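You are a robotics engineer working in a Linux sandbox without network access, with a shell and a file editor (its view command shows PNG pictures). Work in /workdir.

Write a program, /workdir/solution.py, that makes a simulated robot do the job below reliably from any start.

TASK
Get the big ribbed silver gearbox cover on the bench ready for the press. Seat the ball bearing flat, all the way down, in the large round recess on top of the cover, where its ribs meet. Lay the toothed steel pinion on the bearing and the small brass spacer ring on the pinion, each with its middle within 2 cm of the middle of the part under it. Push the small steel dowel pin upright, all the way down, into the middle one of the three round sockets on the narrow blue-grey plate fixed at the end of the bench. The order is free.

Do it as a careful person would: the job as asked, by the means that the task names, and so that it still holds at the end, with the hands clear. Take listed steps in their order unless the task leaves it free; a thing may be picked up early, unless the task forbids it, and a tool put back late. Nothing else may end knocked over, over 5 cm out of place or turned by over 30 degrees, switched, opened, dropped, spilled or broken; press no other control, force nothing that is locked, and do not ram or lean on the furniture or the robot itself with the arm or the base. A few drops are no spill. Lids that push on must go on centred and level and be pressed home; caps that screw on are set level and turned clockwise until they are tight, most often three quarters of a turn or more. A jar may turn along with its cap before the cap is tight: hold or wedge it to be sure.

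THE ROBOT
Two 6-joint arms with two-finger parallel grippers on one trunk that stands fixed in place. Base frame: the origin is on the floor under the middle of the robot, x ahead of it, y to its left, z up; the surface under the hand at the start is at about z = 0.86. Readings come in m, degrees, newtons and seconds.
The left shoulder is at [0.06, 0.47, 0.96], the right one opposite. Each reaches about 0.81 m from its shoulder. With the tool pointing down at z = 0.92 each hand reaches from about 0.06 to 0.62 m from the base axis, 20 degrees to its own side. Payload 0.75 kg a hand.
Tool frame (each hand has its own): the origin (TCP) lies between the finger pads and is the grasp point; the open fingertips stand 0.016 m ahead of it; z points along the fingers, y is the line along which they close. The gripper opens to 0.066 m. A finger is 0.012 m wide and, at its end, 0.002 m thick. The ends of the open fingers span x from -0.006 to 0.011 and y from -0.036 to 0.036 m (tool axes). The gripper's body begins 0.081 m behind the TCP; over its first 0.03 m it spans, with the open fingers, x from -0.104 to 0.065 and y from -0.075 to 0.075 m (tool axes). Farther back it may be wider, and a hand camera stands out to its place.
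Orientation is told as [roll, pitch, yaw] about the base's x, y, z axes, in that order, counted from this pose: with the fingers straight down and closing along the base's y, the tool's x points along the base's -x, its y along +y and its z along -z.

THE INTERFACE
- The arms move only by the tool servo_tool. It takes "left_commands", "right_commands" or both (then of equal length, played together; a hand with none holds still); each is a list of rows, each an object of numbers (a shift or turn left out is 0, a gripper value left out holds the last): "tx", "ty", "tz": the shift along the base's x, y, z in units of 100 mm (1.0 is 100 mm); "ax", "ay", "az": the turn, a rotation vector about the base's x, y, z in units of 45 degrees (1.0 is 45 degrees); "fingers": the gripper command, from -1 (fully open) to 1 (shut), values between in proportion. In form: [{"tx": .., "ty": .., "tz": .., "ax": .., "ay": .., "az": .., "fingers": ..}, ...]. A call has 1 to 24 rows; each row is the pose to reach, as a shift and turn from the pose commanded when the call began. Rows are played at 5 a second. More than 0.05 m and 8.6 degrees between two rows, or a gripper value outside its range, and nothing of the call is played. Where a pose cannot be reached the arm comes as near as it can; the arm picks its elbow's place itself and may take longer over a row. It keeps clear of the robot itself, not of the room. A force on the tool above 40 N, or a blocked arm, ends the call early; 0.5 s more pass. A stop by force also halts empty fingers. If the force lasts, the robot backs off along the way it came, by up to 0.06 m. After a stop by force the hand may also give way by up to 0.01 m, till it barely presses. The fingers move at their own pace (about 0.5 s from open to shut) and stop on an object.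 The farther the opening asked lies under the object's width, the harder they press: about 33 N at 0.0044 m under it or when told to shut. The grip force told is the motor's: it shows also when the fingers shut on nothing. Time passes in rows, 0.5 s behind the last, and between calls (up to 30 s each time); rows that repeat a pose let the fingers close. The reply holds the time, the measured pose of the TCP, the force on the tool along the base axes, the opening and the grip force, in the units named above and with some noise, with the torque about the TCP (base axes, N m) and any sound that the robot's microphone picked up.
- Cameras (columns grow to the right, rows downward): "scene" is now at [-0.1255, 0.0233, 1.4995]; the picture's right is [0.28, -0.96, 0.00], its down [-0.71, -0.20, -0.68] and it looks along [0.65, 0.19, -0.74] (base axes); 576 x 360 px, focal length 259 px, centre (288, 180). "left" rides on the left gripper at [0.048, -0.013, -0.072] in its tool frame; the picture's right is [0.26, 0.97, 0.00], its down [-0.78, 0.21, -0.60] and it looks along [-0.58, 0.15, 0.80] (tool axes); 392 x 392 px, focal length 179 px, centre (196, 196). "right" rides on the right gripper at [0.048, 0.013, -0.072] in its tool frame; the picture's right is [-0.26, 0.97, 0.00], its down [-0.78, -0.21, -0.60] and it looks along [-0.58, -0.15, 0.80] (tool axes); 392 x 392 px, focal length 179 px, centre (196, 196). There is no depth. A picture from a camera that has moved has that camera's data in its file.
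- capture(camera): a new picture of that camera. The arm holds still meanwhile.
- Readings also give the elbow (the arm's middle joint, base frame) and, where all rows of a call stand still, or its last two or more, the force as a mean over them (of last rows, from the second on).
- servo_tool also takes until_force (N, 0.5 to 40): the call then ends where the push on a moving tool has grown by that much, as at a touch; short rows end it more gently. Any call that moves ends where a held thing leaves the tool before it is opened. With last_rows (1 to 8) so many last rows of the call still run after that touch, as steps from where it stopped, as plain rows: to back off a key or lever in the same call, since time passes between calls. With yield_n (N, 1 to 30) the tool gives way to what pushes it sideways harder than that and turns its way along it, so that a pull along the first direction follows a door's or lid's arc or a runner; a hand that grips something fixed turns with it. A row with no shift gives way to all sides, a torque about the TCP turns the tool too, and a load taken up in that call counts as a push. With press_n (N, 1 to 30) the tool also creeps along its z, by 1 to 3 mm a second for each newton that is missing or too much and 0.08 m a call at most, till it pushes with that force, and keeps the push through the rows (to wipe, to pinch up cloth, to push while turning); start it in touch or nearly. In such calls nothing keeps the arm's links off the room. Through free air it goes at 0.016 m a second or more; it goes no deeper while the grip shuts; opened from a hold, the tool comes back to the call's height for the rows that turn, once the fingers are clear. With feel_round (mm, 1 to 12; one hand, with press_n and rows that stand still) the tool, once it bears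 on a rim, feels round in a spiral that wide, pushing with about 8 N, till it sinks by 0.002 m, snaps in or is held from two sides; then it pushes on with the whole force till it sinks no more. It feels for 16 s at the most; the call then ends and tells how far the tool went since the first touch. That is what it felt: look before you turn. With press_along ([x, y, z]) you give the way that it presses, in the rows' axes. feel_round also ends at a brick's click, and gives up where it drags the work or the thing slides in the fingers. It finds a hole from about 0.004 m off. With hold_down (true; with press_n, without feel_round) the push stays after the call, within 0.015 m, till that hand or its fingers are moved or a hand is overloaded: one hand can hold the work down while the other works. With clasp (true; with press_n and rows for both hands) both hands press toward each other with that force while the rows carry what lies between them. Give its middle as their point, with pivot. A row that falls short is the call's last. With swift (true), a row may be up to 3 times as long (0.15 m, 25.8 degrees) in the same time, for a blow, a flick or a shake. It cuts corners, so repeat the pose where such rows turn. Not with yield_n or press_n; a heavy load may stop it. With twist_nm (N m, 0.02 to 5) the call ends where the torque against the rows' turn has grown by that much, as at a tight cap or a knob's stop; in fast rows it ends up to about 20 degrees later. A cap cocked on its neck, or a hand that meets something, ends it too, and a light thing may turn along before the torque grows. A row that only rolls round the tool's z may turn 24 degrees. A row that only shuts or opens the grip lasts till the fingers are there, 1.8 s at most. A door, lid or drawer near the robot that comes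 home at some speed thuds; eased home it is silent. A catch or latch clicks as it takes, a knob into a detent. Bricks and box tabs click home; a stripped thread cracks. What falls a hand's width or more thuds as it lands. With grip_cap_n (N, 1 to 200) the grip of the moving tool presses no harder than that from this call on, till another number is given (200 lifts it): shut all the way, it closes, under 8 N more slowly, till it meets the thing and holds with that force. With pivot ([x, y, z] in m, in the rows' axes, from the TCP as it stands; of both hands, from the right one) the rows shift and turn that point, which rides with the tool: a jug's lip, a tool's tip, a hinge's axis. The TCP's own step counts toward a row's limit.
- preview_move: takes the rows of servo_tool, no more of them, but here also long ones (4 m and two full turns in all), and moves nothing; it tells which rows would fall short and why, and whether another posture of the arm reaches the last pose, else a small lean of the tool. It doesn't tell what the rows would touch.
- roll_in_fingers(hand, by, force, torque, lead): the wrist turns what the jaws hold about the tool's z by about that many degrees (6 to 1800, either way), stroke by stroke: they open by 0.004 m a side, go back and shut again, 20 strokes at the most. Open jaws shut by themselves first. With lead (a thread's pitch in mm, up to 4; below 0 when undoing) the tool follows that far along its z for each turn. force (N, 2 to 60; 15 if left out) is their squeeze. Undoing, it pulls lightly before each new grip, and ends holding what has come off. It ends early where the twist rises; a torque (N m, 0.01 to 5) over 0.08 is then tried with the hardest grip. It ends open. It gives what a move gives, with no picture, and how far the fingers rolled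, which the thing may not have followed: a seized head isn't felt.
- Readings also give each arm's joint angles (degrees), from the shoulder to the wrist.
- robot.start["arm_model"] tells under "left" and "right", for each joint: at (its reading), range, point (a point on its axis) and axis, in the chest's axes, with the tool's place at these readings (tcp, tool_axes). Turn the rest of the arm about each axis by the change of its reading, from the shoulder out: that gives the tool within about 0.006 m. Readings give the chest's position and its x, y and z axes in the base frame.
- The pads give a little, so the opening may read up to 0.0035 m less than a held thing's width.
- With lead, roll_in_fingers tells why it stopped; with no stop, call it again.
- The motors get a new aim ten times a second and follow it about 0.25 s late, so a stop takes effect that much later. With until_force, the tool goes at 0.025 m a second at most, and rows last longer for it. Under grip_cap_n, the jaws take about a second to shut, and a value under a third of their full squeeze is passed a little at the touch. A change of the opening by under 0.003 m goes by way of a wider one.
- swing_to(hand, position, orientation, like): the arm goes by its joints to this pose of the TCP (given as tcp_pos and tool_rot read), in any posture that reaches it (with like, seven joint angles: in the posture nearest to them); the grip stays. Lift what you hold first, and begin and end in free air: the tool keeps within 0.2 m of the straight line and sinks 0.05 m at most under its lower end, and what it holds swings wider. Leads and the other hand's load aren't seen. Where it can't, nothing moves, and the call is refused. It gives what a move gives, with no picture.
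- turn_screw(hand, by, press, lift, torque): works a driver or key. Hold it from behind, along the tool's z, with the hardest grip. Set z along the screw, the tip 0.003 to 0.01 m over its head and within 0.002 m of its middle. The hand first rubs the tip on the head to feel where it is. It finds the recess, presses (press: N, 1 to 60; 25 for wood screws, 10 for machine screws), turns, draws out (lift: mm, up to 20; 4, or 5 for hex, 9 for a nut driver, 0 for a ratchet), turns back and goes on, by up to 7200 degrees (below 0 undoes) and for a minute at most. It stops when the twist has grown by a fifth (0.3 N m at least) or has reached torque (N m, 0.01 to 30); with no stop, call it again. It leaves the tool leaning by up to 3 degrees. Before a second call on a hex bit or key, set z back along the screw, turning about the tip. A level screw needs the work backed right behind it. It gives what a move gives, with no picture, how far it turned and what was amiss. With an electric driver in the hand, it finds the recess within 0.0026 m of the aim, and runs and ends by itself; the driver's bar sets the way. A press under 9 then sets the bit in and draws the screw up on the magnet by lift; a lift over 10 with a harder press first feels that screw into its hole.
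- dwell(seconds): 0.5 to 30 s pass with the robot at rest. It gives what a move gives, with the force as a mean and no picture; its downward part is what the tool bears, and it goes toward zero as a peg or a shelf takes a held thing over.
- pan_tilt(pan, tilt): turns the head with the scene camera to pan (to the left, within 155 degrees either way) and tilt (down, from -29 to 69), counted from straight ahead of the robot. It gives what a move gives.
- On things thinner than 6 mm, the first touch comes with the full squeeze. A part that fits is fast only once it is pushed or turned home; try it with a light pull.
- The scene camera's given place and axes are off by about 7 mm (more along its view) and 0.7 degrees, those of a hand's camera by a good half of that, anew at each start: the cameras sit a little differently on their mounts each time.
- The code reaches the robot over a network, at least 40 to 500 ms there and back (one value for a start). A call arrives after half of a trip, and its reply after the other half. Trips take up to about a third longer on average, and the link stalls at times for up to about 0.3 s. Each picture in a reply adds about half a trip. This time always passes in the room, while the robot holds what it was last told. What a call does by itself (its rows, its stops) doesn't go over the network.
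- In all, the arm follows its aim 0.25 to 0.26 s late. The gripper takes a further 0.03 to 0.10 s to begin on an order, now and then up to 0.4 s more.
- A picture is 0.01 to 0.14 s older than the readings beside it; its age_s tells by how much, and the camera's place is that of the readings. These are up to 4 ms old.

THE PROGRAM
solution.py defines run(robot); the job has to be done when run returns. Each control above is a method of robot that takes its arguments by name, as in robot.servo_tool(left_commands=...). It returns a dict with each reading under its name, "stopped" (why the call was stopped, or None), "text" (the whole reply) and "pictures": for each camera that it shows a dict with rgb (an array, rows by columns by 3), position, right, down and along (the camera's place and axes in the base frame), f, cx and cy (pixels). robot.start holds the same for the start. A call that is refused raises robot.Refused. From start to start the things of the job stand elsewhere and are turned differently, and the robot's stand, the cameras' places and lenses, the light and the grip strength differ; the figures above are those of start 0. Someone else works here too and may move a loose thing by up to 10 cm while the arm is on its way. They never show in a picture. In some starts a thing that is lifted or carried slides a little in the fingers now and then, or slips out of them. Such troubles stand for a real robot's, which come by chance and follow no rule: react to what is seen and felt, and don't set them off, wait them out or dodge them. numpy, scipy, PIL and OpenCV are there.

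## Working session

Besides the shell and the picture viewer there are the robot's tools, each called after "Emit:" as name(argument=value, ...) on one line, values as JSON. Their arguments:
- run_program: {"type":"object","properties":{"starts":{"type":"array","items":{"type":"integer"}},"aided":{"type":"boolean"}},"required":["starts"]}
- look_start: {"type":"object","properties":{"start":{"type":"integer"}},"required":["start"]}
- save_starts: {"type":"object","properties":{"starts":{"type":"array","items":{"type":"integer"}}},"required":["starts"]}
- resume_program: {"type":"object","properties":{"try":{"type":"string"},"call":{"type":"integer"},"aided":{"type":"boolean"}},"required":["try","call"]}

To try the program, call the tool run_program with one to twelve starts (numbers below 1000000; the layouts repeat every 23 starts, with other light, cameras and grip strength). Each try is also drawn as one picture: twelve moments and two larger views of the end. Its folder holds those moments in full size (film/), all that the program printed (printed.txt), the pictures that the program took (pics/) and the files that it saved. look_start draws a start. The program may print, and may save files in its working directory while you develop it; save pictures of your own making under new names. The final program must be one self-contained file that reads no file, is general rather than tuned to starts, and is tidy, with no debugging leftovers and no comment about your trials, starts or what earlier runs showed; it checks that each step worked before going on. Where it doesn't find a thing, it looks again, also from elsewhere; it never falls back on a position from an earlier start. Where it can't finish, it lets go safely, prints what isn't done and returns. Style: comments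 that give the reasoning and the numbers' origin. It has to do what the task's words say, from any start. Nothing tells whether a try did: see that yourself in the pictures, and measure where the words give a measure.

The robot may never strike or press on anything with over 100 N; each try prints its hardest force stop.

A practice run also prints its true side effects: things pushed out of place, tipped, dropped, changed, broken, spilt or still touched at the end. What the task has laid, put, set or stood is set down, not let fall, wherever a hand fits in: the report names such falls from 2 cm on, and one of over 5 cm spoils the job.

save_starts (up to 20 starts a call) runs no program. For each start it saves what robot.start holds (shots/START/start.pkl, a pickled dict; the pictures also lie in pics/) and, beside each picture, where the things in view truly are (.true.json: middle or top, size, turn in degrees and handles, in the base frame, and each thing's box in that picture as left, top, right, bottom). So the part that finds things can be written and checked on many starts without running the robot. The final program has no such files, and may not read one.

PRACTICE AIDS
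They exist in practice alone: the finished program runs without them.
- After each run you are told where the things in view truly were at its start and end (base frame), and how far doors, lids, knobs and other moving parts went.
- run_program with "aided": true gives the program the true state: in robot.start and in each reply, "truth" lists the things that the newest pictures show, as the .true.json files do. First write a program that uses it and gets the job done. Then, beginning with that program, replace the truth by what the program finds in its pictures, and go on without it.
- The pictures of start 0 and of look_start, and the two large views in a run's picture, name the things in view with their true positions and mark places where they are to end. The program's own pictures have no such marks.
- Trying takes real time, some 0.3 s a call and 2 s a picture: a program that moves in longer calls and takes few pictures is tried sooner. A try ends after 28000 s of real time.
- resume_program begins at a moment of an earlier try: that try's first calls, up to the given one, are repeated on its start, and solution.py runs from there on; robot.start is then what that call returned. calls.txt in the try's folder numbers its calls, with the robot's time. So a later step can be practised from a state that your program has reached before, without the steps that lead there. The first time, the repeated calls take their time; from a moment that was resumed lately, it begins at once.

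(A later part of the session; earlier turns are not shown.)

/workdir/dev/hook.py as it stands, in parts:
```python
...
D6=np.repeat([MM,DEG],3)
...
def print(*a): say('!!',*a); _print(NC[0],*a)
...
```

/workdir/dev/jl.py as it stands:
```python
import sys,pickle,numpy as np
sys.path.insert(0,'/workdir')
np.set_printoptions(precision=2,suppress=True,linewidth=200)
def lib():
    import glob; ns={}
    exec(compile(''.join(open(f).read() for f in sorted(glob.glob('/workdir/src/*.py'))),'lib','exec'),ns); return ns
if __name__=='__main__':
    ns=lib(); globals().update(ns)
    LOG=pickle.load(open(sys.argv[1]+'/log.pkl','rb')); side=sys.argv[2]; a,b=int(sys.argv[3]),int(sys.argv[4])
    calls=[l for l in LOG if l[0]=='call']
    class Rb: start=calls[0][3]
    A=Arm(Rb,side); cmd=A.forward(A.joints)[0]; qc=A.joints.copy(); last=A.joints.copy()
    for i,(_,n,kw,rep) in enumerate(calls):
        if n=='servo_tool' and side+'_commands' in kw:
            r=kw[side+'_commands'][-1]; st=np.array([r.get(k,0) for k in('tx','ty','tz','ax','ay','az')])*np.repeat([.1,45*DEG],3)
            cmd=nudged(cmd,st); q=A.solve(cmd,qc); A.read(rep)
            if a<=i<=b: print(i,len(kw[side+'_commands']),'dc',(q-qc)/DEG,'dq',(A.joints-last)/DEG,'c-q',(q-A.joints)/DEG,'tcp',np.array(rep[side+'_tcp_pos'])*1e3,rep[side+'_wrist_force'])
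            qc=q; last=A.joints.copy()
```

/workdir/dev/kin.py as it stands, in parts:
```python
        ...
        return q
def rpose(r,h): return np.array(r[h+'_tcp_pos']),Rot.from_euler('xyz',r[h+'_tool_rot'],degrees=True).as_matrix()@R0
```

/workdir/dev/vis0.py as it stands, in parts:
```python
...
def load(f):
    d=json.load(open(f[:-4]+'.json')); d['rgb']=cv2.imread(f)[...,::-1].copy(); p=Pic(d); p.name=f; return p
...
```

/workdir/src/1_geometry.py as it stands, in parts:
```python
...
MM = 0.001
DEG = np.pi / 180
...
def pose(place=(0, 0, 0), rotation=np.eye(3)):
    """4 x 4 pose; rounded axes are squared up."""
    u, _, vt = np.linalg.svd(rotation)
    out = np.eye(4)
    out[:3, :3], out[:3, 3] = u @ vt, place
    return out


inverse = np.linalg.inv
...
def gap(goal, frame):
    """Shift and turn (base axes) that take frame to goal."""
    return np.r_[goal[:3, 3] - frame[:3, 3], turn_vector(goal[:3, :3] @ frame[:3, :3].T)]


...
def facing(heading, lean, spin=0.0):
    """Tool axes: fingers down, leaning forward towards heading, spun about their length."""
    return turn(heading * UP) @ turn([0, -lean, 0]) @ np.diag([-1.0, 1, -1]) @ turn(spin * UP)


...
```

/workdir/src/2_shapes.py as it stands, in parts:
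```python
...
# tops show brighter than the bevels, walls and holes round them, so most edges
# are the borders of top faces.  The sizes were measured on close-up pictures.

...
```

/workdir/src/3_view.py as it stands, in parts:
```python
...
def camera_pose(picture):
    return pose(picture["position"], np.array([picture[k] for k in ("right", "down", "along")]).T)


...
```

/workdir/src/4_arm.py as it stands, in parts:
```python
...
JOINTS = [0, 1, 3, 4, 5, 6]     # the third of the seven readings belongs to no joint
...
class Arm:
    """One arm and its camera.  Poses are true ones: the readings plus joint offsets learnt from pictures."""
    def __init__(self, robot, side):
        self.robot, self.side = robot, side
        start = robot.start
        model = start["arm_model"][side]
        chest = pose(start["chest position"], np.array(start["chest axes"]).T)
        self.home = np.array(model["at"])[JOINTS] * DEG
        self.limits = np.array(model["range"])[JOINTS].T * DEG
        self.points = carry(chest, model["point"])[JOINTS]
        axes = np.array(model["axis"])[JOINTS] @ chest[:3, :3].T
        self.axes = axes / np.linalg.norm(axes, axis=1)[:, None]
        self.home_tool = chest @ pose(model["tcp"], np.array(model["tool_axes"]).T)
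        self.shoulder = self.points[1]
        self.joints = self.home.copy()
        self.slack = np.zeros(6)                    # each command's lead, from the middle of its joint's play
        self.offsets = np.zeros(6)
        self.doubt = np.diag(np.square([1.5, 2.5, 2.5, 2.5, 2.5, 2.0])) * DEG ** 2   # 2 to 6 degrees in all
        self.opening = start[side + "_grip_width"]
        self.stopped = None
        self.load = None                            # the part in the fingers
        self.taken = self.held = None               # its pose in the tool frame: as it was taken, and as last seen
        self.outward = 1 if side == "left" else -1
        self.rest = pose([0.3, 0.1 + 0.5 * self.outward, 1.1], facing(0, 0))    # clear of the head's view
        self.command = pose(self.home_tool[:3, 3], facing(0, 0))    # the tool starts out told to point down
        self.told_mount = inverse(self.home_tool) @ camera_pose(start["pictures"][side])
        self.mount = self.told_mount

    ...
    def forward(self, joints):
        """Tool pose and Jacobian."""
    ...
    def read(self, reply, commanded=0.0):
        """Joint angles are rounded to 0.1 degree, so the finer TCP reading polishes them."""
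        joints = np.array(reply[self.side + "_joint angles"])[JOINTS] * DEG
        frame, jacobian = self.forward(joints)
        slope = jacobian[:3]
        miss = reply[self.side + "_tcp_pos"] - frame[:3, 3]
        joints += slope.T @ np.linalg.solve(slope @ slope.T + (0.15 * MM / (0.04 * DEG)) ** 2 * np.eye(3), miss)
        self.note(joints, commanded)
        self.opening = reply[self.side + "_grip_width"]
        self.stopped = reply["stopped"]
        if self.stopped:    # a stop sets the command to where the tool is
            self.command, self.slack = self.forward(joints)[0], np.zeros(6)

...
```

```bash
cd /workdir
sed -n 8,24p runs/022_start7/trace.txt | cut -c1-190; echo ...; grep -n -A12 "PLACED spacer" runs/022_start7/trace.txt | head -60| cut -c1-190
```

```text
 12    fit ball bearing 0.90/250 [295.2 135.8 858.3] 0.4 d [ 0.7 -0.3 -1.7  0.3  0.3  0.4] T[0.291, 0.13, 0.868]/0
 13    trim 1 left [-0.   0.6 -0.7  0.2 -0.2  0.4]
 15    fit ball bearing 0.77/185 [296.9 134.1 860. ] 0.2 d [ 0.5  0.1 -0.   0.2  0.1  0. ] T[0.291, 0.13, 0.868]/0
 18    trim 3 left [-0.  -0.   0.3  0.1  0.2  0.2]
 19    grip w 20.8 tip [275.  118.6 867.8]
 21    fit ball bearing 0.21/39 [295.3 138.9 896.1] 5.0 d [-3.4  7.1 -0.8  4.1  3.5  0.1] T[0.287, 0.129, 0.868]/0
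 21 !! the ball bearing is no longer held as it was
 22   [stop] stopped in row 1 (left hand): the held thing left the tool; the commanded pose is now the measured one
 22    grip w 0.0 tip [276.3 116.4 905.1]
 28 survey cover [526. 176.] socket [ 578. -190.] ball b [294. 136.] pinion [282. 270.] spacer [248. -64.] dowel  [ 398. -102.]
 30    fit cover 0.96/730 [524.5 178.1 913.6] 0.4 d [-1.5  2.1  2.6  0.2 -0.3  2.8] T[0.52, 0.17, 0.911]/None
 30 anchor left [ 0.   0.9 -1.3 -1.8  0.5 -1.2] sd [1.5 1.  1.4 0.4 0.6 1.2]
 32    fit ball bearing 0.97/325 [292.8 130.9 859. ] 0.1 d [ 0.3 -4.8 -1.   0.   0.1  0.1] T[0.287, 0.129, 0.868]/0
 32 grasp ball bearing 0 room 52
 36    fit ball bearing 0.06/15 [289.5 112.8 860.3] 0.0 d [ -4.1 -17.1   0.3  -0.   -0.    0. ] T[0.26, 0.049, 0.868]/0
 36 !! the ball bearing is not where it was
 41 survey cover [526. 176.] socket [ 578. -190.] ball b [268.  56.] pinion [282. 270.] spacer [248. -64.] dowel  [ 398. -102.]
...
102:138 PLACED spacer ring [ 1.1 -0.2 36.8] 0.2 T[0.519, 0.17, 0.957]/0
103-142    fit socket plate 0.98/366 [ 580.3 -189.2  870.1] 2.1 d [ 4.1  2.   2.1  1.9 -0.9 -1.7] T[0.58, -0.2, 0.868]/None
104-145    fit socket plate 0.98/353 [ 569.6 -211.3  863.5] 2.4 d [-5.  -9.5 -4.5 -2.   1.2 -1. ] T[0.58, -0.2, 0.868]/None
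105-145 anchor right [ 0.  -0.7  0.5  2.3  0.4 -4.2] sd [1.5 1.2 1.8 0.5 0.7 1. ]
106-147    fit dowel pin 0.91/82 [ 386.6 -108.5  866. ] 0.0 x[57.3 -0.4 -0. ] d [-6.5 -1.3 -0.   0.   0.  -0.4] T[0.395, -0.11, 0.866]/90
107-147 grasp dowel pin 0 room 53
108-151    fit dowel pin 0.84/76 [ 391.7 -107.3  865.9] 0.0 x[57.3 -0.2  0. ] d [ 5.1  1.2 -0.  -0.  -0.   0.2] T[0.395, -0.11, 0.866]/90
109-152    trim 1 left [-0.1  0.2 -1.5 -0.2  0.1 -0.6]
110-153    sink 27.5 -> 19.3 [-9.9, -15.0, 10.2]
111-155    fit dowel pin 0.97/87 [ 389.8 -106.9  867.4] 0.0 x[57.3 -0.1  0. ] d [-2.   0.4  0.  -0.  -0.   0. ] T[0.395, -0.11, 0.866]/90
112-156    grip w 10.6 tip [ 377.  -110.1  865.7]
113-161    fit dowel pin 0.96/55 [ 561.  -137.9  932.1] 88.7 x[ -1.1  -0.9 -57.3] d [ 0.7  0.2 -0.5 -0.3  0.3  0. ] T[0.568, -0.146, 0.931]/2
114-162    fit pin's top 1.00/34 [ 561.5 -137.5  957.1] 1.5 d [-0.   0.1 -0.  -0.1  0.   0. ] 
--
131:186 PLACED spacer ring no T[0.519, 0.17, 0.957]/0
132-187    fit pinion 0.39/69 [529.7 173.2 929.8] 2.3 d [ 7.5 -2.   1.7  1.4 -1.8 -0. ] T[0.519, 0.172, 0.94]/0
133-187    fit cover 0.96/514 [522.2 175.1 911.2] 0.0 d [-0.  -0.   0.2  0.  -0.  -0. ] T[0.52, 0.17, 0.911]/None
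134-187 PLACED pinion no T[0.519, 0.172, 0.94]/0
135-188    fit ball bearing 0.37/124 [539.7 167.8 915.9] 3.5 d [17.5 -7.2  4.8  1.7  3.1  0. ] T[0.52, 0.17, 0.92]/0
136-188    fit cover 0.94/576 [522.2 175.  911.1] 0.0 d [0.  0.  0.1 0.  0.  0. ] T[0.52, 0.17, 0.911]/None
137-188 PLACED ball bearing no T[0.52, 0.17, 0.92]/0
138-190    fit cover 0.83/636 [521.7 174.6 911. ] 0.0 d [-0.6 -0.4  0.   0.  -0.  -0.3] T[0.52, 0.17, 0.911]/None
139-190 anchor left [ 0.   0.5 -0.6 -1.5  0.3 -2.6] sd [1.8 0.5 0.8 0.3 0.4 0.8]
140-191    fit spacer ring 0.86/79 [524.1 174.1 945.5] 0.7 d [ 2.5 -0.4 -4.5  0.7 -0.2 -0. ] T[0.519, 0.17, 0.957]/0
141-191    fit cover 0.89/631 [522.1 174.8 911. ] 0.0 d [ 0.5  0.2 -0.   0.   0.   0.3] T[0.52, 0.17, 0.911]/None
142:191 PLACED spacer ring no T[0.519, 0.17, 0.957]/0
143-192    fit pinion 0.41/74 [521.1 176.4 928. ] 0.3 d [-1.1  1.7  0.  -0.  -0.3 -0. ] T[0.519, 0.172, 0.94]/0
144-192    fit cover 0.96/535 [522.1 174.8 911. ] 0.0 d [-0. -0. -0. -0. -0. -0.] T[0.52, 0.17, 0.911]/None
145-192 PLACED pinion no T[0.519, 0.172, 0.94]/0
146-193    fit ball bearing 0.37/122 [537.3 165.8 917.7] 4.1 d [15.2 -8.9  6.7  0.1  4.2  0. ] T[0.52, 0.17, 0.92]/0
147-193    fit cover 0.94/575 [522.1 174.8 911. ] 0.0 d [ 0.  0.  0. -0. -0.  0.] T[0.52, 0.17, 0.911]/None
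148-193 PLACED ball bearing no T[0.52, 0.17, 0.92]/0
149-195    fit pinion 0.27/49 [504.8 175.8 859.5] 0.0 d [-15.8  -0.6  -0.5   0.    0.   -2.4] T[0.519, 0.172, 0.94]/0
150-195    fit cover 0.75/431 [522.4 174.6 910.7] 0.1 d [ 0.3 -0.2 -0.3 -0.   0.   0.1] T[0.52, 0.17, 0.911]/None
151-195    fit spacer ring 0.09/8 [542.6 156.  860.1] 0.0 d [ 18.4 -18.1   0.1  -0.   -0.   -0. ] T[0.519, 0.17, 0.957]/0
152-195    fit ball bearing 0.19/64 [550.3 207.1 861.3] 0.1 d [28.  32.4  1.3 -0.1 -0.1  0.3] T[0.52, 0.17, 0.92]/0
153-195 !! the ball bearing is not where the head camera showed it
154-204 survey cover [526. 176.] socket [ 578. -190.] spacer [524. 174.] pinion [521. 176.] ball b [522. 175.]
--
159:207 PLACED spacer ring no T[0.519, 0.17, 0.957]/0
160-208    fit pinion 0.43/77 [521.5 176.3 928.4] 0.9 d [-0.9  1.5  0.3 -0.3 -0.9 -0. ] T[0.519, 0.172, 0.94]/0
161-208    fit cover 0.95/501 [522.4 174.7 911.1] 0.0 d [-0.  -0.   0.1  0.  -0.  -0. ] T[0.52, 0.17, 0.911]/None
162-208 PLACED pinion no T[0.519, 0.172, 0.94]/0
163-209    fit ball bearing 0.36/120 [539.9 166.  915.1] 3.0 d [17.6 -8.7  4.1  2.3  1.9  0. ] T[0.52, 0.17, 0.92]/0
164-209    fit cover 0.92/550 [522.4 174.7 911.1] 0.0 d [ 0.   0.   0.1 -0.   0.  -0. ] T[0.52, 0.17, 0.911]/None
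165-209 PLACED ball bearing no T[0.52, 0.17, 0.92]/0
166-211    fit pinion 0.24/43 [506.2 177.  859.7] 0.0 d [-10.7   1.8  -0.3   0.    0.    0. ] T[0.519, 0.172, 0.94]/0
167-211    fit cover 0.75/432 [522.9 174.5 910.5] 0.0 d [ 0.4 -0.3 -0.5 -0.  -0.   0.1] T[0.52, 0.17, 0.911]/None
168-211    fit spacer ring 0.09/8 [545.  160.9 860. ] 0.0 d [ 20.9 -13.2   0.   -0.   -0.   -0. ] T[0.519, 0.17, 0.957]/0
169-211    fit ball bearing 0.22/75 [552.7 208.6 860.8] 0.1 d [34.  35.1  0.8 -0.  -0.1 -0. ] T[0.52, 0.17, 0.92]/0
170-211 !! the ball bearing is not where the head camera showed it
171-220 survey cover [525. 175.] socket [ 578. -190.] spacer [524. 174.] pinion [517. 175.] ball b [519. 173.]
--
176:223 PLACED spacer ring [ 1.2 -0.6 35.6] 1.2 T[0.519, 0.17, 0.957]/0
177-225    fit cover 0.89/632 [522.2 174.8 911.1] 0.0 d [ 0.   0.1  0.1  0.   0.  -0. ] T[0.52, 0.17, 0.911]/None
178-225 anchor left [ 0.   0.5 -0.6 -1.5  0.3 -2.6] sd [1.8 0.6 0.9 0.3 0.4 0.8]
179-226    fit spacer ring 0.88/81 [523.4 174.3 946.1] 1.9 d [ 1.2 -0.4 -4.   0.7  1.8 -0. ] T[0.519, 0.17, 0.957]/0
180-226    fit cover 0.88/626 [522.2 174.8 911. ] 0.0 d [ 0.  0.  0.  0. -0.  0.] T[0.52, 0.17, 0.911]/None
181:226 PLACED spacer ring no T[0.519, 0.17, 0.957]/0
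182-227    fit pinion 0.44/78 [521.1 176.4 928.3] 0.4 d [-1.1  1.7  0.3 -0.  -0.4 -0. ] T[0.519, 0.172, 0.94]/0
```

```bash
cd /workdir; for s in 0 3 13; do echo == $s; awk '/anchor right/{f=1} f' runs/022_start$s/trace.txt | grep -v "fit socket" | head -48 | cut -c1-160; done
```

```text
== 0
177 anchor right [ 0.  -0.4  0.5  1.3  1.5  0.8] sd [1.5 1.1 1.8 0.6 0.8 1. ]
179    fit dowel pin 0.76/68 [436.  -57.9 866. ] 0.0 x[57.3  1.6  0. ] d [-5.7 -4.3  0.   0.  -0.   1.6] T[0.445, -0.06, 0.866]/90
179 grasp dowel pin 0 room 28
183    fit dowel pin 0.83/75 [437.7 -59.2 866. ] 0.0 x[57.3  0.5 -0. ] d [ 1.8 -1.4 -0.  -0.   0.  -1.1] T[0.445, -0.06, 0.866]/90
185    trim 2 left [-0.   0.5 -0.6 -0.1 -0.5 -0.2]
186    sink 26.7 -> 19.1 [-5.8, -11.0, 6.5]
188    fit dowel pin 0.97/87 [437.2 -58.8 866.4] 0.1 x[57.3  0.6 -0.1] d [-0.6  0.5 -0.1 -0.   0.1  0.1] T[0.445, -0.06, 0.866]/90
189    grip w 10.4 tip [424.5 -62.5 864.8]
194    fit dowel pin 1.00/52 [611.3 -87.  931.6] 96.0 x[  6.1   0.3 -57. ] d [ 2.5  0.7 -1.1  1.4 -6.1  0.1] T[0.618, -0.091, 0.93]/6
195    fit pin's top 1.00/31 [608.6 -87.1 956.4] 6.0 d [-0.1  0.1 -0.  -0.1  0.1 -0. ] 
198      rel [-2.7  3.3 42.6] [ 0.2 -0.2] w 10.4 F [-6.4, -5.0, -5.0]
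204    trim 6 left [ 0.2 -0.2 -0.3 -0.6 -0.9  2.4]
205      rel [ 1.   1.8 29.5] [ 0.8 -0.7] w 10.4 F [-4.5, -3.4, -2.8]
210    trim 5 left [-0.4  0.2  1.5  1.2 -0.5  1.2]
211      rel [ 1.   2.3 26.9] [0.5 1.2] w 10.4 F [3.4, 1.9, -1.3]
217    trim 6 left [ 0.2 -0.  -0.8  1.1 -1.1  1.6]
218      rel [ 0.7  1.8 28.8] [1.2 1. ] w 10.4 F [-6.2, -4.3, -3.3]
225    trim 7 left [-0.2 -0.4 -1.6  1.2 -1.4  1.9]
226      rel [ 1.6  2.4 30.2] [1.3 1.2] w 10.4 F [-1.1, -0.8, -1.8]
233    trim 7 left [-0.  -0.1 -1.   1.7 -1.8  2.3]
234      rel [ 1.6  2.  29.7] [1.7 1.6] w 10.4 F [-7.7, -4.1, -4.4]
237    trim 3 left [-0.2 -0.3  1.9  0.6 -0.2  2.5]
238    sink 12.1 -> 2.9 [-0.6, 1.1, 7.7]
240    fit pin's top 1.00/30 [ 626.8 -141.6  946.7] 1.0 d [-0.   0.1 -0.  -0.1  0.1 -0. ] 
241      rel [ 2.4  2.6 28.6] [-0.1  0.9] w 10.4 F [4.5, 2.1, -2.1]
249    trim 8 left [-0.1 -1.  -2.5 -0.  -0.8  3.5]
250      rel [ 1.3  2.7 31.1] [ 0.8 -0.1] w 10.4 F [-3.7, -3.5, -1.1]
253    trim 3 left [-0.4 -0.4  2.   0.8 -0.9  3.3]
254      rel [ 1.7  2.3 26.6] [0.9 0.8] w 10.4 F [-0.7, -2.4, -4.0]
262    trim 8 left [ 0.1  0.1  0.4  1.8 -1.4  2.7]
263      rel [ 1.1  1.7 28.2] [1.4 1.8] w 10.4 F [7.0, 6.4, -0.2]
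271    trim 8 left [-1.1 -0.9  0.2  0.3 -1.8  5.5]
272      rel [ 2.4  2.6 28.3] [1.8 0.2] w 10.4 F [7.1, 6.2, 1.8]
277    trim 5 left [0.1 0.2 0.  0.8 0.3 3.4]
278      rel [ 1.   1.7 28.4] [-0.3  0.8] w 10.4 F [2.7, 1.9, -2.0]
286    trim 8 left [ 0.8 -1.2 -0.   0.8 -0.4  3.6]
287    sink 14.0 -> 4.7 [-7.1, -5.5, 5.0]
289    fit pin's top 1.00/30 [ 627.8 -139.8  947.6] 1.3 d [-0.   0.1 -0.  -0.1  0.1 -0. ] 
290      rel [ 3.7  3.6 29.8] [-0.1  1.2] w 10.4 F [5.9, 4.3, -1.1]
295    trim 5 left [ 0.2 -0.1  0.4  1.2 -0.6  4.3]
296      rel [ 2.1  2.5 28. ] [0.6 1.2] w 10.4 F [-7.1, -5.6, -3.8]
304    trim 8 left [ 0.4 -0.7 -0.2  1.  -1.2  5.1]
305      rel [ 2.   2.6 28.6] [1.2 0.9] w 10.4 F [1.1, 2.1, -2.0]
313    trim 8 left [-0.6  0.4 -1.7  0.6 -1.4  6.5]
314      rel [ 3.1  2.  30.1] [1.4 0.6] w 10.4 F [-9.0, -6.9, -3.4]
321    trim 7 left [-0.  -0.2 -1.1  2.2 -1.6  5.5]
322      rel [ 2.2  2.3 29.8] [1.6 2.2] w 10.4 F [10.9, 9.5, -0.1]
327    trim 5 left [ 0.4 -0.1 -0.9  0.2  0.4  3. ]
== 3
148 anchor right [ 0.  -0.1  0.4 -1.9  1.2  2.3] sd [1.5 1.1 1.9 0.6 0.9 1.1]
150    fit dowel pin 0.84/76 [444.3 -16.7 866. ] 0.0 x[57.3  0.3 -0. ] d [-2.1  1.1 -0.  -0.   0.   0.3] T[0.445, -0.01, 0.866]/90
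150 grasp dowel pin 0 room 48
154    fit dowel pin 0.72/65 [445.1 -16.6 865.9] 0.0 x[57.3 -0.4 -0. ] d [ 0.8  0.1 -0.   0.   0.  -0.7] T[0.445, -0.01, 0.866]/90
155    trim 1 left [ 1.  -0.2 -1.2 -0.1 -0.3 -1.1]
156    sink 27.2 -> 20.9 [-5.5, -10.4, 6.0]
158    fit dowel pin 0.99/89 [445.4 -16.8 865.8] 0.0 x[57.3 -0.3  0. ] d [ 0.3 -0.2 -0.  -0.  -0.   0.1] T[0.445, -0.01, 0.866]/90
159    grip w 10.6 tip [430.9 -18.1 864.5]
164    fit dowel pin 1.00/55 [615.5 -53.1 939.7] 90.0 x[  0.2  -0.9 -57.3] d [ 0.3  0.1 -0.7 -0.2 -0.2  0. ] T[0.614, -0.044, 0.94]/1
165    fit pin's top 1.00/31 [615.3 -52.5 964.6] 1.0 d [-0.2  0.2 -0.  -0.1  0.1 -0. ] 
167      rel [-2.3  0.3 34.9] [0.4 0.2] w 10.6 F [7.1, 6.7, -2.2]
174    trim 7 left [-0.  -0.   0.7  0.2 -0.4  0.6]
175      rel [ 2.  -1.3 27.9] [0.2 0.2] w 10.6 F [5.3, 5.2, 1.7]
177    trim 2 left [ 0.2 -0.3  0.8 -0.8 -1.   1.2]
178      rel [ 1.6 -0.9 27.9] [ 0.8 -0.8] w 10.6 F [-10.2, -8.0, -3.7]
185    trim 7 left [-0.3  0.2  0.4  0.1 -0.9 -0.3]
186      rel [ 2.1 -1.1 28.1] [0.7 0. ] w 10.6 F [4.5, 3.0, 0.7]
193    trim 7 left [-0.  -0.3  0.2  0.9 -0.9 -1.5]
194      rel [ 2.  -0.7 28.4] [0.7 0.8] w 10.6 F [-3.8, -1.2, -0.5]
197    trim 3 left [-0.2 -0.1  0.7  0.9 -1.1 -2. ]
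198      rel [ 2.  -1.2 27.6] [0.9 1. ] w 10.6 F [3.9, 3.4, 0.6]
206    trim 8 left [-1.1 -0.1 -0.2  0.4 -1.3 -1.8]
207    sink 14.2 -> 5.2 [-9.3, -5.2, 7.9]
209    fit pin's top 1.00/30 [ 634.7 -109.4  945.1] 2.1 d [-0.   0.2 -0.  -0.   0.   0. ] 
210      rel [ 2.6 -1.2 26.8] [1.7 1.2] w 10.6 F [11.8, 9.0, 1.4]
213    trim 3 left [ 0.3  0.3  0.2  0.8 -1.5  0.5]
214      rel [ 2.  -1.6 28.8] [1.2 0.8] w 10.6 F [-1.2, -2.4, -1.1]
217    trim 3 left [-0.4  0.  -0.5  0.7 -1.5  0.1]
218      rel [ 2.4 -1.1 29.2] [1.3 0.7] w 10.6 F [-1.8, -1.6, 0.0]
226    trim 8 left [ 2.1 -0.   1.7  0.2 -2.7  0. ]
227      rel [-0.1 -1.4 26.8] [2.6 0.3] w 10.6 F [-7.0, -5.9, -1.4]
235    trim 8 left [-0.8 -0.4 -0.8  1.  -1.9 -1.4]
236      rel [ 2.6 -1.1 29.3] [1.8 1.1] w 10.6 F [3.2, 1.6, 2.3]
244    trim 8 left [ 0.   0.   0.2  0.9 -2.5 -1.5]
245      rel [ 1.9 -1.3 28.2] [2.4 1. ] w 10.6 F [-6.7, -6.2, -1.7]
249    trim 4 left [-0.3 -0.1  0.2  1.1 -2.6 -2.2]
250    sink 13.8 -> 4.6 [-11.8, -7.4, 6.0]
252    fit pin's top 1.00/30 [ 637.  -107.6  947.3] 2.7 d [-0.   0.2  0.   0.   0.  -0. ] 
253      rel [ 4.2  0.  29.3] [2.2 1.6] w 10.6 F [9.8, 7.1, 1.3]
261    trim 8 left [ 0.4  0.4 -0.2 -1.1 -0.8 -1.7]
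262      rel [ 2.7 -1.2 28.6] [ 0.7 -1.1] w 10.6 F [3.7, 3.7, -2.1]
265    trim 3 left [-0.1 -0.3 -1.1  0.  -0.4 -3.7]
266      rel [ 3.1 -0.5 29.9] [0.2 0. ] w 10.6 F [4.9, 4.8, 0.9]
267    trim 1 left [ 0.4  0.3 -1.7  0.  -0.9 -3.7]
268      rel [ 2.6 -1.1 30.4] [0.7 0.1] w 10.6 F [-10.0, -8.1, -5.2]
269    trim 1 left [ 0.2  0.3 -2.   0.  -1.  -4. ]
270      rel [ 2.5 -1.  30.6] [0.9 0.1] w 10.6 F [-4.3, -1.6, -1.1]
271    trim 1 left [-0.2 -0.1 -1.  -0.  -1.  -4.5]
== 13
176 anchor right [ 0.  -0.5  0.2  2.6  0.7 -1.8] sd [1.5 1.2 1.7 0.6 0.7 1. ]
178    fit dowel pin 0.67/60 [ 386.6 -105.9  866. ] 0.0 x[57.3  0.1 -0. ] d [-11.6  -1.7  -0.   -0.    0.    0.1] T[0.395, -0.11, 0.866]/90
178 grasp dowel pin 0 room 51
182    fit dowel pin 0.83/75 [ 389.9 -104.3  866. ] 0.0 x[57.3 -0.3  0. ] d [ 3.3  1.6 -0.  -0.  -0.  -0.4] T[0.395, -0.11, 0.866]/90
183    trim 1 left [ 0.2  0.  -1.6 -0.1  0.5 -0.6]
184    sink 27.5 -> 19.8 [-7.1, -12.5, 9.5]
186    fit dowel pin 0.90/81 [ 387.8 -103.9  866.9] 0.1 x[57.3 -0.4  0.1] d [-2.1  0.4 -0.  -0.  -0.  -0.1] T[0.395, -0.11, 0.866]/90
187    grip w 10.6 tip [ 375.5 -107.3  865.8]
193    fit dowel pin 1.00/58 [ 561.  -134.9  932.4] 89.3 x[ -0.8  -0.  -57.3] d [ 0.5  0.1 -2.6 -0.3  0.6  0. ] T[0.565, -0.143, 0.931]/1
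194    fit pin's top 1.00/32 [ 561.3 -134.8  957.4] 0.9 d [-0.   0.1 -0.  -0.1  0.1  0. ] 
196      rel [-1.7 -2.8 41.7] [-0.2  0.4] w 10.6 F [4.7, 2.9, -0.9]
199    trim 3 left [ 0.2 -0.3 -1.2 -0.9 -0.2  0.7]
200      rel [ 1.8 -0.5 30.1] [ 0.2 -0.9] w 10.6 F [-3.3, -2.5, -3.6]
205    trim 5 left [-0.2 -0.1  0.7  0.2 -0.5 -0.6]
206      rel [ 2.2 -0.8 28. ] [0.5 0.2] w 10.6 F [1.0, -0.9, -3.1]
209    trim 3 left [-0.3 -0.3  0.1  1.  -0.6 -2. ]
210      rel [ 2.2 -0.2 28.9] [0.5 0.9] w 10.6 F [0.1, 1.0, -2.8]
212    trim 2 left [-0.4  0.  -0.2 -0.5 -1.5 -0.6]
213      rel [ 2.2 -0.6 29.4] [ 1.4 -0.6] w 10.6 F [-7.2, -5.9, -2.3]
221    trim 8 left [-0.8 -0.2 -2.1 -0.9 -1.9 -0.5]
222      rel [ 2.5 -0.5 31. ] [ 1.8 -0.9] w 10.6 F [-0.5, 0.8, 0.3]
230    trim 8 left [ 0.3 -0.1 -1.  -0.4 -2.5 -1.3]
231    sink 15.0 -> 5.8 [-6.6, -4.9, 5.9]
233    fit pin's top 1.00/32 [ 579.5 -191.1  948.6] 2.5 d [ 0.   0.1 -0.  -0.1  0.1  0. ] 
234      rel [ 3.4  1.2 30.8] [ 2.4 -0.4] w 10.6 F [6.4, 4.9, -3.3]
242    trim 8 left [ 0.5 -0.2 -1.  -0.2 -3.3 -1.6]
243      rel [ 1.3 -0.3 29.8] [ 3.1 -0.2] w 10.6 F [-0.4, -1.7, -2.2]
251    trim 8 left [-0.4  1.1 -0.7  0.6 -3.3 -2.2]
252      rel [ 2.1 -1.8 29.4] [3.2 0.7] w 10.6 F [0.7, 0.7, 1.1]
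254    trim 2 left [ 0.3  0.3 -0.5  0.3 -1.  -4.4]
255      rel [ 1.6 -0.8 29.5] [0.8 0.3] w 10.6 F [2.0, 1.4, -0.4]
256    trim 1 left [ 0.   0.4 -1.1  0.2 -0.8 -4.4]
257      rel [ 2.  -0.8 30. ] [0.7 0.3] w 10.6 F [-1.4, -1.0, -0.5]
265    trim 8 left [-0.2 -0.3  0.1  0.1 -1.7 -4.8]
266      rel [ 1.9  0.1 28.9] [1.6 0.1] w 10.6 F [-3.1, -0.5, -3.3]
274    trim 8 left [-1.5 -0.2 -2.1  0.9 -1.5 -6. ]
275    sink 16.1 -> 7.2 [-8.0, -4.1, 9.6]
277    fit pin's top 1.00/31 [ 579.6 -191.3  944.8] 2.8 d [ 0.   0.   0.  -0.  -0.1  0. ] 
278      rel [ 3.  -1.9 26.8] [2.4 1.7] w 10.6 F [4.8, 1.1, -1.9]
281    trim 3 left [-0.1  0.   0.   0.2 -2.3 -3. ]
282      rel [ 2.8  0.2 28.9] [2.2 0.3] w 10.6 F [0.1, 1.1, -2.8]
290    trim 8 left [-0.7  0.2 -1.6  0.6 -2.2 -3.5]
291      rel [ 3.8 -0.2 30.5] [2.1 0.6] w 10.6 F [-0.2, 0.1, -0.6]
299    trim 8 left [-0.3 -0.   0.4  0.4 -3.  -3.5]
300      rel [ 3.3 -0.2 28.6] [2.9 0.5] w 10.6 F [-0.3, -0.5, -2.8]
305    trim 5 left [-0.3 -0.2 -0.7  1.  -2.7 -2.2]
306      rel [ 2.8 -0.1 29.4] [2.6 1. ] w 10.6 F [-1.0, -0.2, -3.4]
314    trim 8 left [-1.3 -0.5 -2.4  0.4 -2.8 -1.9]
```

```bash
cd /workdir; cat > dev/cmp.py <<'E'
from jl import *
globals().update(lib())
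from scipy.spatial.transform import Rotation as R
LOG=pickle.load(open(sys.argv[1]+'/log.pkl','rb')); side=sys.argv[2]
calls=[l for l in LOG if l[0]=='call']
class Rb: start=calls[0][3]
A=Arm(Rb,side); D6=np.repeat([MM,DEG],3); last=None;n=0
for i,(_,nm,kw,rep) in enumerate(calls):
    if nm=='servo_tool': last=rep
    if nm=='capture' and kw['camera']==side and last:
        n+=1
        if n>int(sys.argv[3]): break
        told=pose(last[side+'_tcp_pos'],R.from_euler('xyz',last[side+'_tool_rot'],degrees=True).as_matrix()@facing(0,0))
        q=np.array(last[side+'_joint angles'])[JOINTS]*DEG
        A.read(last); cam=camera_pose(rep['pictures'][side])@inverse(A.told_mount)
        print(i,'fk',gap(A.forward(q)[0],told)/D6,'pol',gap(A.forward(A.joints)[0],told)/D6,'cam',gap(cam,told)/D6,np.round(q/DEG))
print(Rb.start['arm_model'][side]); print({k:v for k,v in Rb.start['pictures'][side].items() if k!='rgb'})
E
python3 dev/cmp.py runs/022_start3 right 14; python3 dev/cmp.py runs/022_start3 left 8
```

```text
145 fk [ 0.28 -0.24  0.44  0.01 -0.11 -0.  ] pol [ 0.04 -0.01  0.03 -0.02 -0.07  0.02] cam [ 1.76 -1.25  0.38 -0.01 -0.17 -0.06] [  40.   31.   70.  -28.   36. -143.]
148 fk [ 0.62 -0.28 -0.6   0.08  0.03 -0.09] pol [ 0.19  0.06 -0.07  0.09  0.03 -0.05] cam [ 0.4   0.17 -1.27  0.04 -0.07 -0.05] [32. 39. 47.  2. 70. -3.]
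150 fk [-0.05 -0.1  -0.21 -0.01 -0.01 -0.01] pol [-0.02 -0.03 -0.01  0.01 -0.03 -0.01] cam [-0.61 -0.74 -0.66 -0.17  0.02  0.2 ] [50. 38. 54.  2. 69. -2.]
154 fk [ 0.08  0.54 -0.08  0.07 -0.01  0.09] pol [ 0.11  0.17 -0.06  0.03  0.    0.05] cam [ 0.76  0.64 -0.23  0.07 -0.    0.11] [ 62.  37.  73. -41.  56.  80.]
158 fk [ 0.02 -0.07 -0.65 -0.03 -0.01  0.04] pol [ 0.04  0.04 -0.08  0.01 -0.04  0.04] cam [ 0.73 -0.15 -0.01 -0.05 -0.04 -0.03] [ 62.  40.  73. -41.  54.  81.]
161 fk [-0.05 -0.02 -0.26 -0.02  0.01  0.08] pol [ 0.    0.01 -0.03 -0.   -0.    0.08] cam [ 0.7  -0.39  0.03 -0.05  0.02 -0.05] [ 62.  38.  70. -39.  58.  77.]
164 fk [ 0.38 -0.75 -0.72 -0.09 -0.   -0.08] pol [ 0.02 -0.07 -0.04 -0.03 -0.06 -0.01] cam [ 1.59 -1.29  0.74 -0.07 -0.19 -0.09] [  44.   42.   58.  -34.   37. -135.]
165 fk [ 0.38 -0.75 -0.72 -0.09 -0.   -0.08] pol [ 0.02 -0.07 -0.04 -0.03 -0.06 -0.01] cam [ 1.58 -1.29  0.64 -0.07 -0.19 -0.09] [  44.   42.   58.  -34.   37. -135.]
167 fk [ 0.14 -0.18 -0.38 -0.02 -0.02 -0.01] pol [ 0.05  0.01 -0.03  0.   -0.05  0.  ] cam [ 1.85 -1.23  0.23 -0.04 -0.19 -0.04] [  37.   36.   71.  -31.   27. -140.]
175 fk [-0.26  0.09 -0.42  0.01 -0.01  0.01] pol [-0.05 -0.01 -0.02  0.04 -0.05 -0.01] cam [ 1.7  -1.11  0.68 -0.01 -0.24 -0.04] [  37.   38.   70.  -33.   27. -138.]
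178 fk [ 0.43 -0.57 -0.19 -0.01  0.04 -0.12] pol [ 0.08 -0.03 -0.02  0.01  0.03 -0.06] cam [ 1.94 -1.12  0.59 -0.05 -0.16 -0.07] [  37.   38.   70.  -32.   27. -138.]
186 fk [ 0.07  0.4   0.16 -0.06 -0.06 -0.02] pol [ 0.09  0.09 -0.01 -0.08 -0.03 -0.05] cam [ 1.65 -0.79  0.54 -0.06 -0.18 -0.08] [  37.   38.   70.  -30.   26. -141.]
194 fk [-0.07 -0.16  0.04 -0.1  -0.01 -0.04] pol [-0.06 -0.05  0.02 -0.09 -0.02 -0.03] cam [ 1.91 -1.32  0.58 -0.06 -0.17 -0.08] [  37.   38.   70.  -29.   26. -144.]
198 fk [ 0.18  0.38 -0.46  0.05 -0.01 -0.05] pol [ 0.18  0.14 -0.07  0.05 -0.02 -0.07] cam [ 1.63 -1.1   0.04 -0.07 -0.17 -0.08] [  36.   38.   70.  -28.   26. -145.]
{'at': [62.5, 37.26, 0.0, 26.33, 0.02, 117.18, 62.36], 'range': [[-175.0, 175.0], [-104.0, 70.0], [0.0, 0.0], [2.0, 178.0], [-175.0, 175.0], [-105.0, 126.0], [-175.0, 175.0]], 'point': [[0.06, -0.47, -0.0481], [0.06, -0.47, 0.0], [0.06, -0.47, 0.0], [0.1657, -0.2668, 0.2027], [0.2485, -0.108, 0.2917], [0.2898, -0.0285, 0.3362], [0.2891, -0.0297, 0.2314]], 'axis': [[0.0, 0.0, 1.0], [-0.887, 0.4617, 0.0], [0.0, 0.0, 0.0], [-0.887, 0.4617, 0.0], [0.4135, 0.7944, 0.4448], [-0.8871, 0.4616, 0.0003], [-0.0064, -0.0117, -0.9999]], 'slides': [False, False, False, False, False, False, False], 'tcp': [0.2886, -0.0308, 0.1364], 'tool_axes': [[-1.0, -0.0019, 0.0057], [-0.0019, 0.9999, -0.0117], [-0.0056, -0.0117, -0.9999]]}
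{'position': array([ 0.24, -0.02,  1.17]), 'right': array([ 0.26,  0.97, -0.01]), 'down': array([ 0.78, -0.2 ,  0.6 ]), 'along': array([ 0.57, -0.16, -0.8 ]), 'f': 179.2, 'cx': 196.0, 'cy': 196.0, 'age_s': 0.029}
6 fk [ 0.27  0.14  0.29 -0.08 -0.01 -0.03] pol [ 0.08  0.    0.03 -0.07  0.04 -0.05] cam [-0.46  0.25 -0.25 -0.03  0.02 -0.04] [21. 23. 65. -0. 83.  0.]
8 fk [ 0.16  0.13 -0.54  0.07  0.03 -0.03] pol [ 0.11 -0.02 -0.13  0.03 -0.01 -0.05] cam [-0.69  0.5  -0.46  0.07  0.08  0.04] [ 37. -14. 125.   2.  49.  -0.]
12 fk [ 0.42 -0.11 -0.15  0.07  0.03  0.05] pol [ 0.15 -0.07 -0.11  0.08  0.05  0.03] cam [-0.41  0.2  -0.06  0.04  0.    0.02] [ 44.  -8. 132.  -2.  35.   8.]
16 fk [ 0.58 -0.28 -0.51  0.   -0.05  0.01] pol [ 0.26 -0.17 -0.28 -0.   -0.04 -0.01] cam [-0.01  0.3  -0.43 -0.   -0.02  0.06] [ 43.  -4. 134.  -2.  30.   9.]
20 fk [ 0.21  0.26 -0.44  0.04 -0.06 -0.06] pol [ 0.11  0.02 -0.11 -0.   -0.09 -0.09] cam [-0.73  0.5  -0.63  0.01 -0.01  0.  ] [ 43.  -8. 131.  -2.  36.   8.]
23 fk [-0.14 -0.52 -0.63  0.04  0.13  0.02] pol [ 0.05 -0.09 -0.08  0.03  0.08  0.06] cam [-0.16 -0.14 -0.33  0.03  0.03  0.01] [24. 24. 77. -0. 58.  5.]
27 fk [ 0.43  0.07 -0.77  0.01  0.02  0.02] pol [ 0.2  -0.06 -0.12 -0.01 -0.    0.01] cam [-0.45 -0.05 -0.17 -0.04 -0.   -0.  ] [24. 25. 78.  0. 56.  4.]
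29 fk [ 0.2  -0.49  0.13 -0.03  0.05 -0.03] pol [ 0.1  -0.1  -0.02  0.    0.1   0.  ] cam [-0.2   0.02  0.05 -0.02  0.05  0.01] [24. 26. 78.  0. 56.  4.]
{'at': [48.9, -3.97, 0.0, 81.03, -0.03, 103.58, 48.79], 'range': [[-175.0, 175.0], [-104.0, 70.0], [0.0, 0.0], [2.0, 178.0], [-175.0, 175.0], [-105.0, 126.0], [-175.0, 175.0]], 'point': [[0.06, 0.47, -0.048], [0.06, 0.47, 0.0], [0.06, 0.47, 0.0], [0.0854, 0.4409, 0.3034], [0.2135, 0.294, 0.3482], [0.2776, 0.2205, 0.3706], [0.2769, 0.2215, 0.2658]], 'axis': [[0.0, 0.0, -1.0], [0.7536, 0.6573, 0.0], [0.0, 0.0, 0.0], [0.7536, 0.6573, 0.0], [-0.6407, 0.7345, -0.2239], [0.7535, 0.6574, 0.0005], [0.0071, -0.0088, 0.9999]], 'slides': [False, False, False, False, False, False, False], 'tcp': [0.2763, 0.2223, 0.1708], 'tool_axes': [[-1.0, 0.0011, 0.0063], [0.0012, 1.0, 0.0088], [-0.0063, 0.0088, -0.9999]]}
{'position': array([0.23, 0.21, 1.2 ]), 'right': array([-0.25,  0.97,  0.01]), 'down': array([0.78, 0.2 , 0.59]), 'along': array([ 0.57,  0.16, -0.8 ]), 'f': 179.2, 'cx': 196.0, 'cy': 196.0, 'age_s': 0.049}
```

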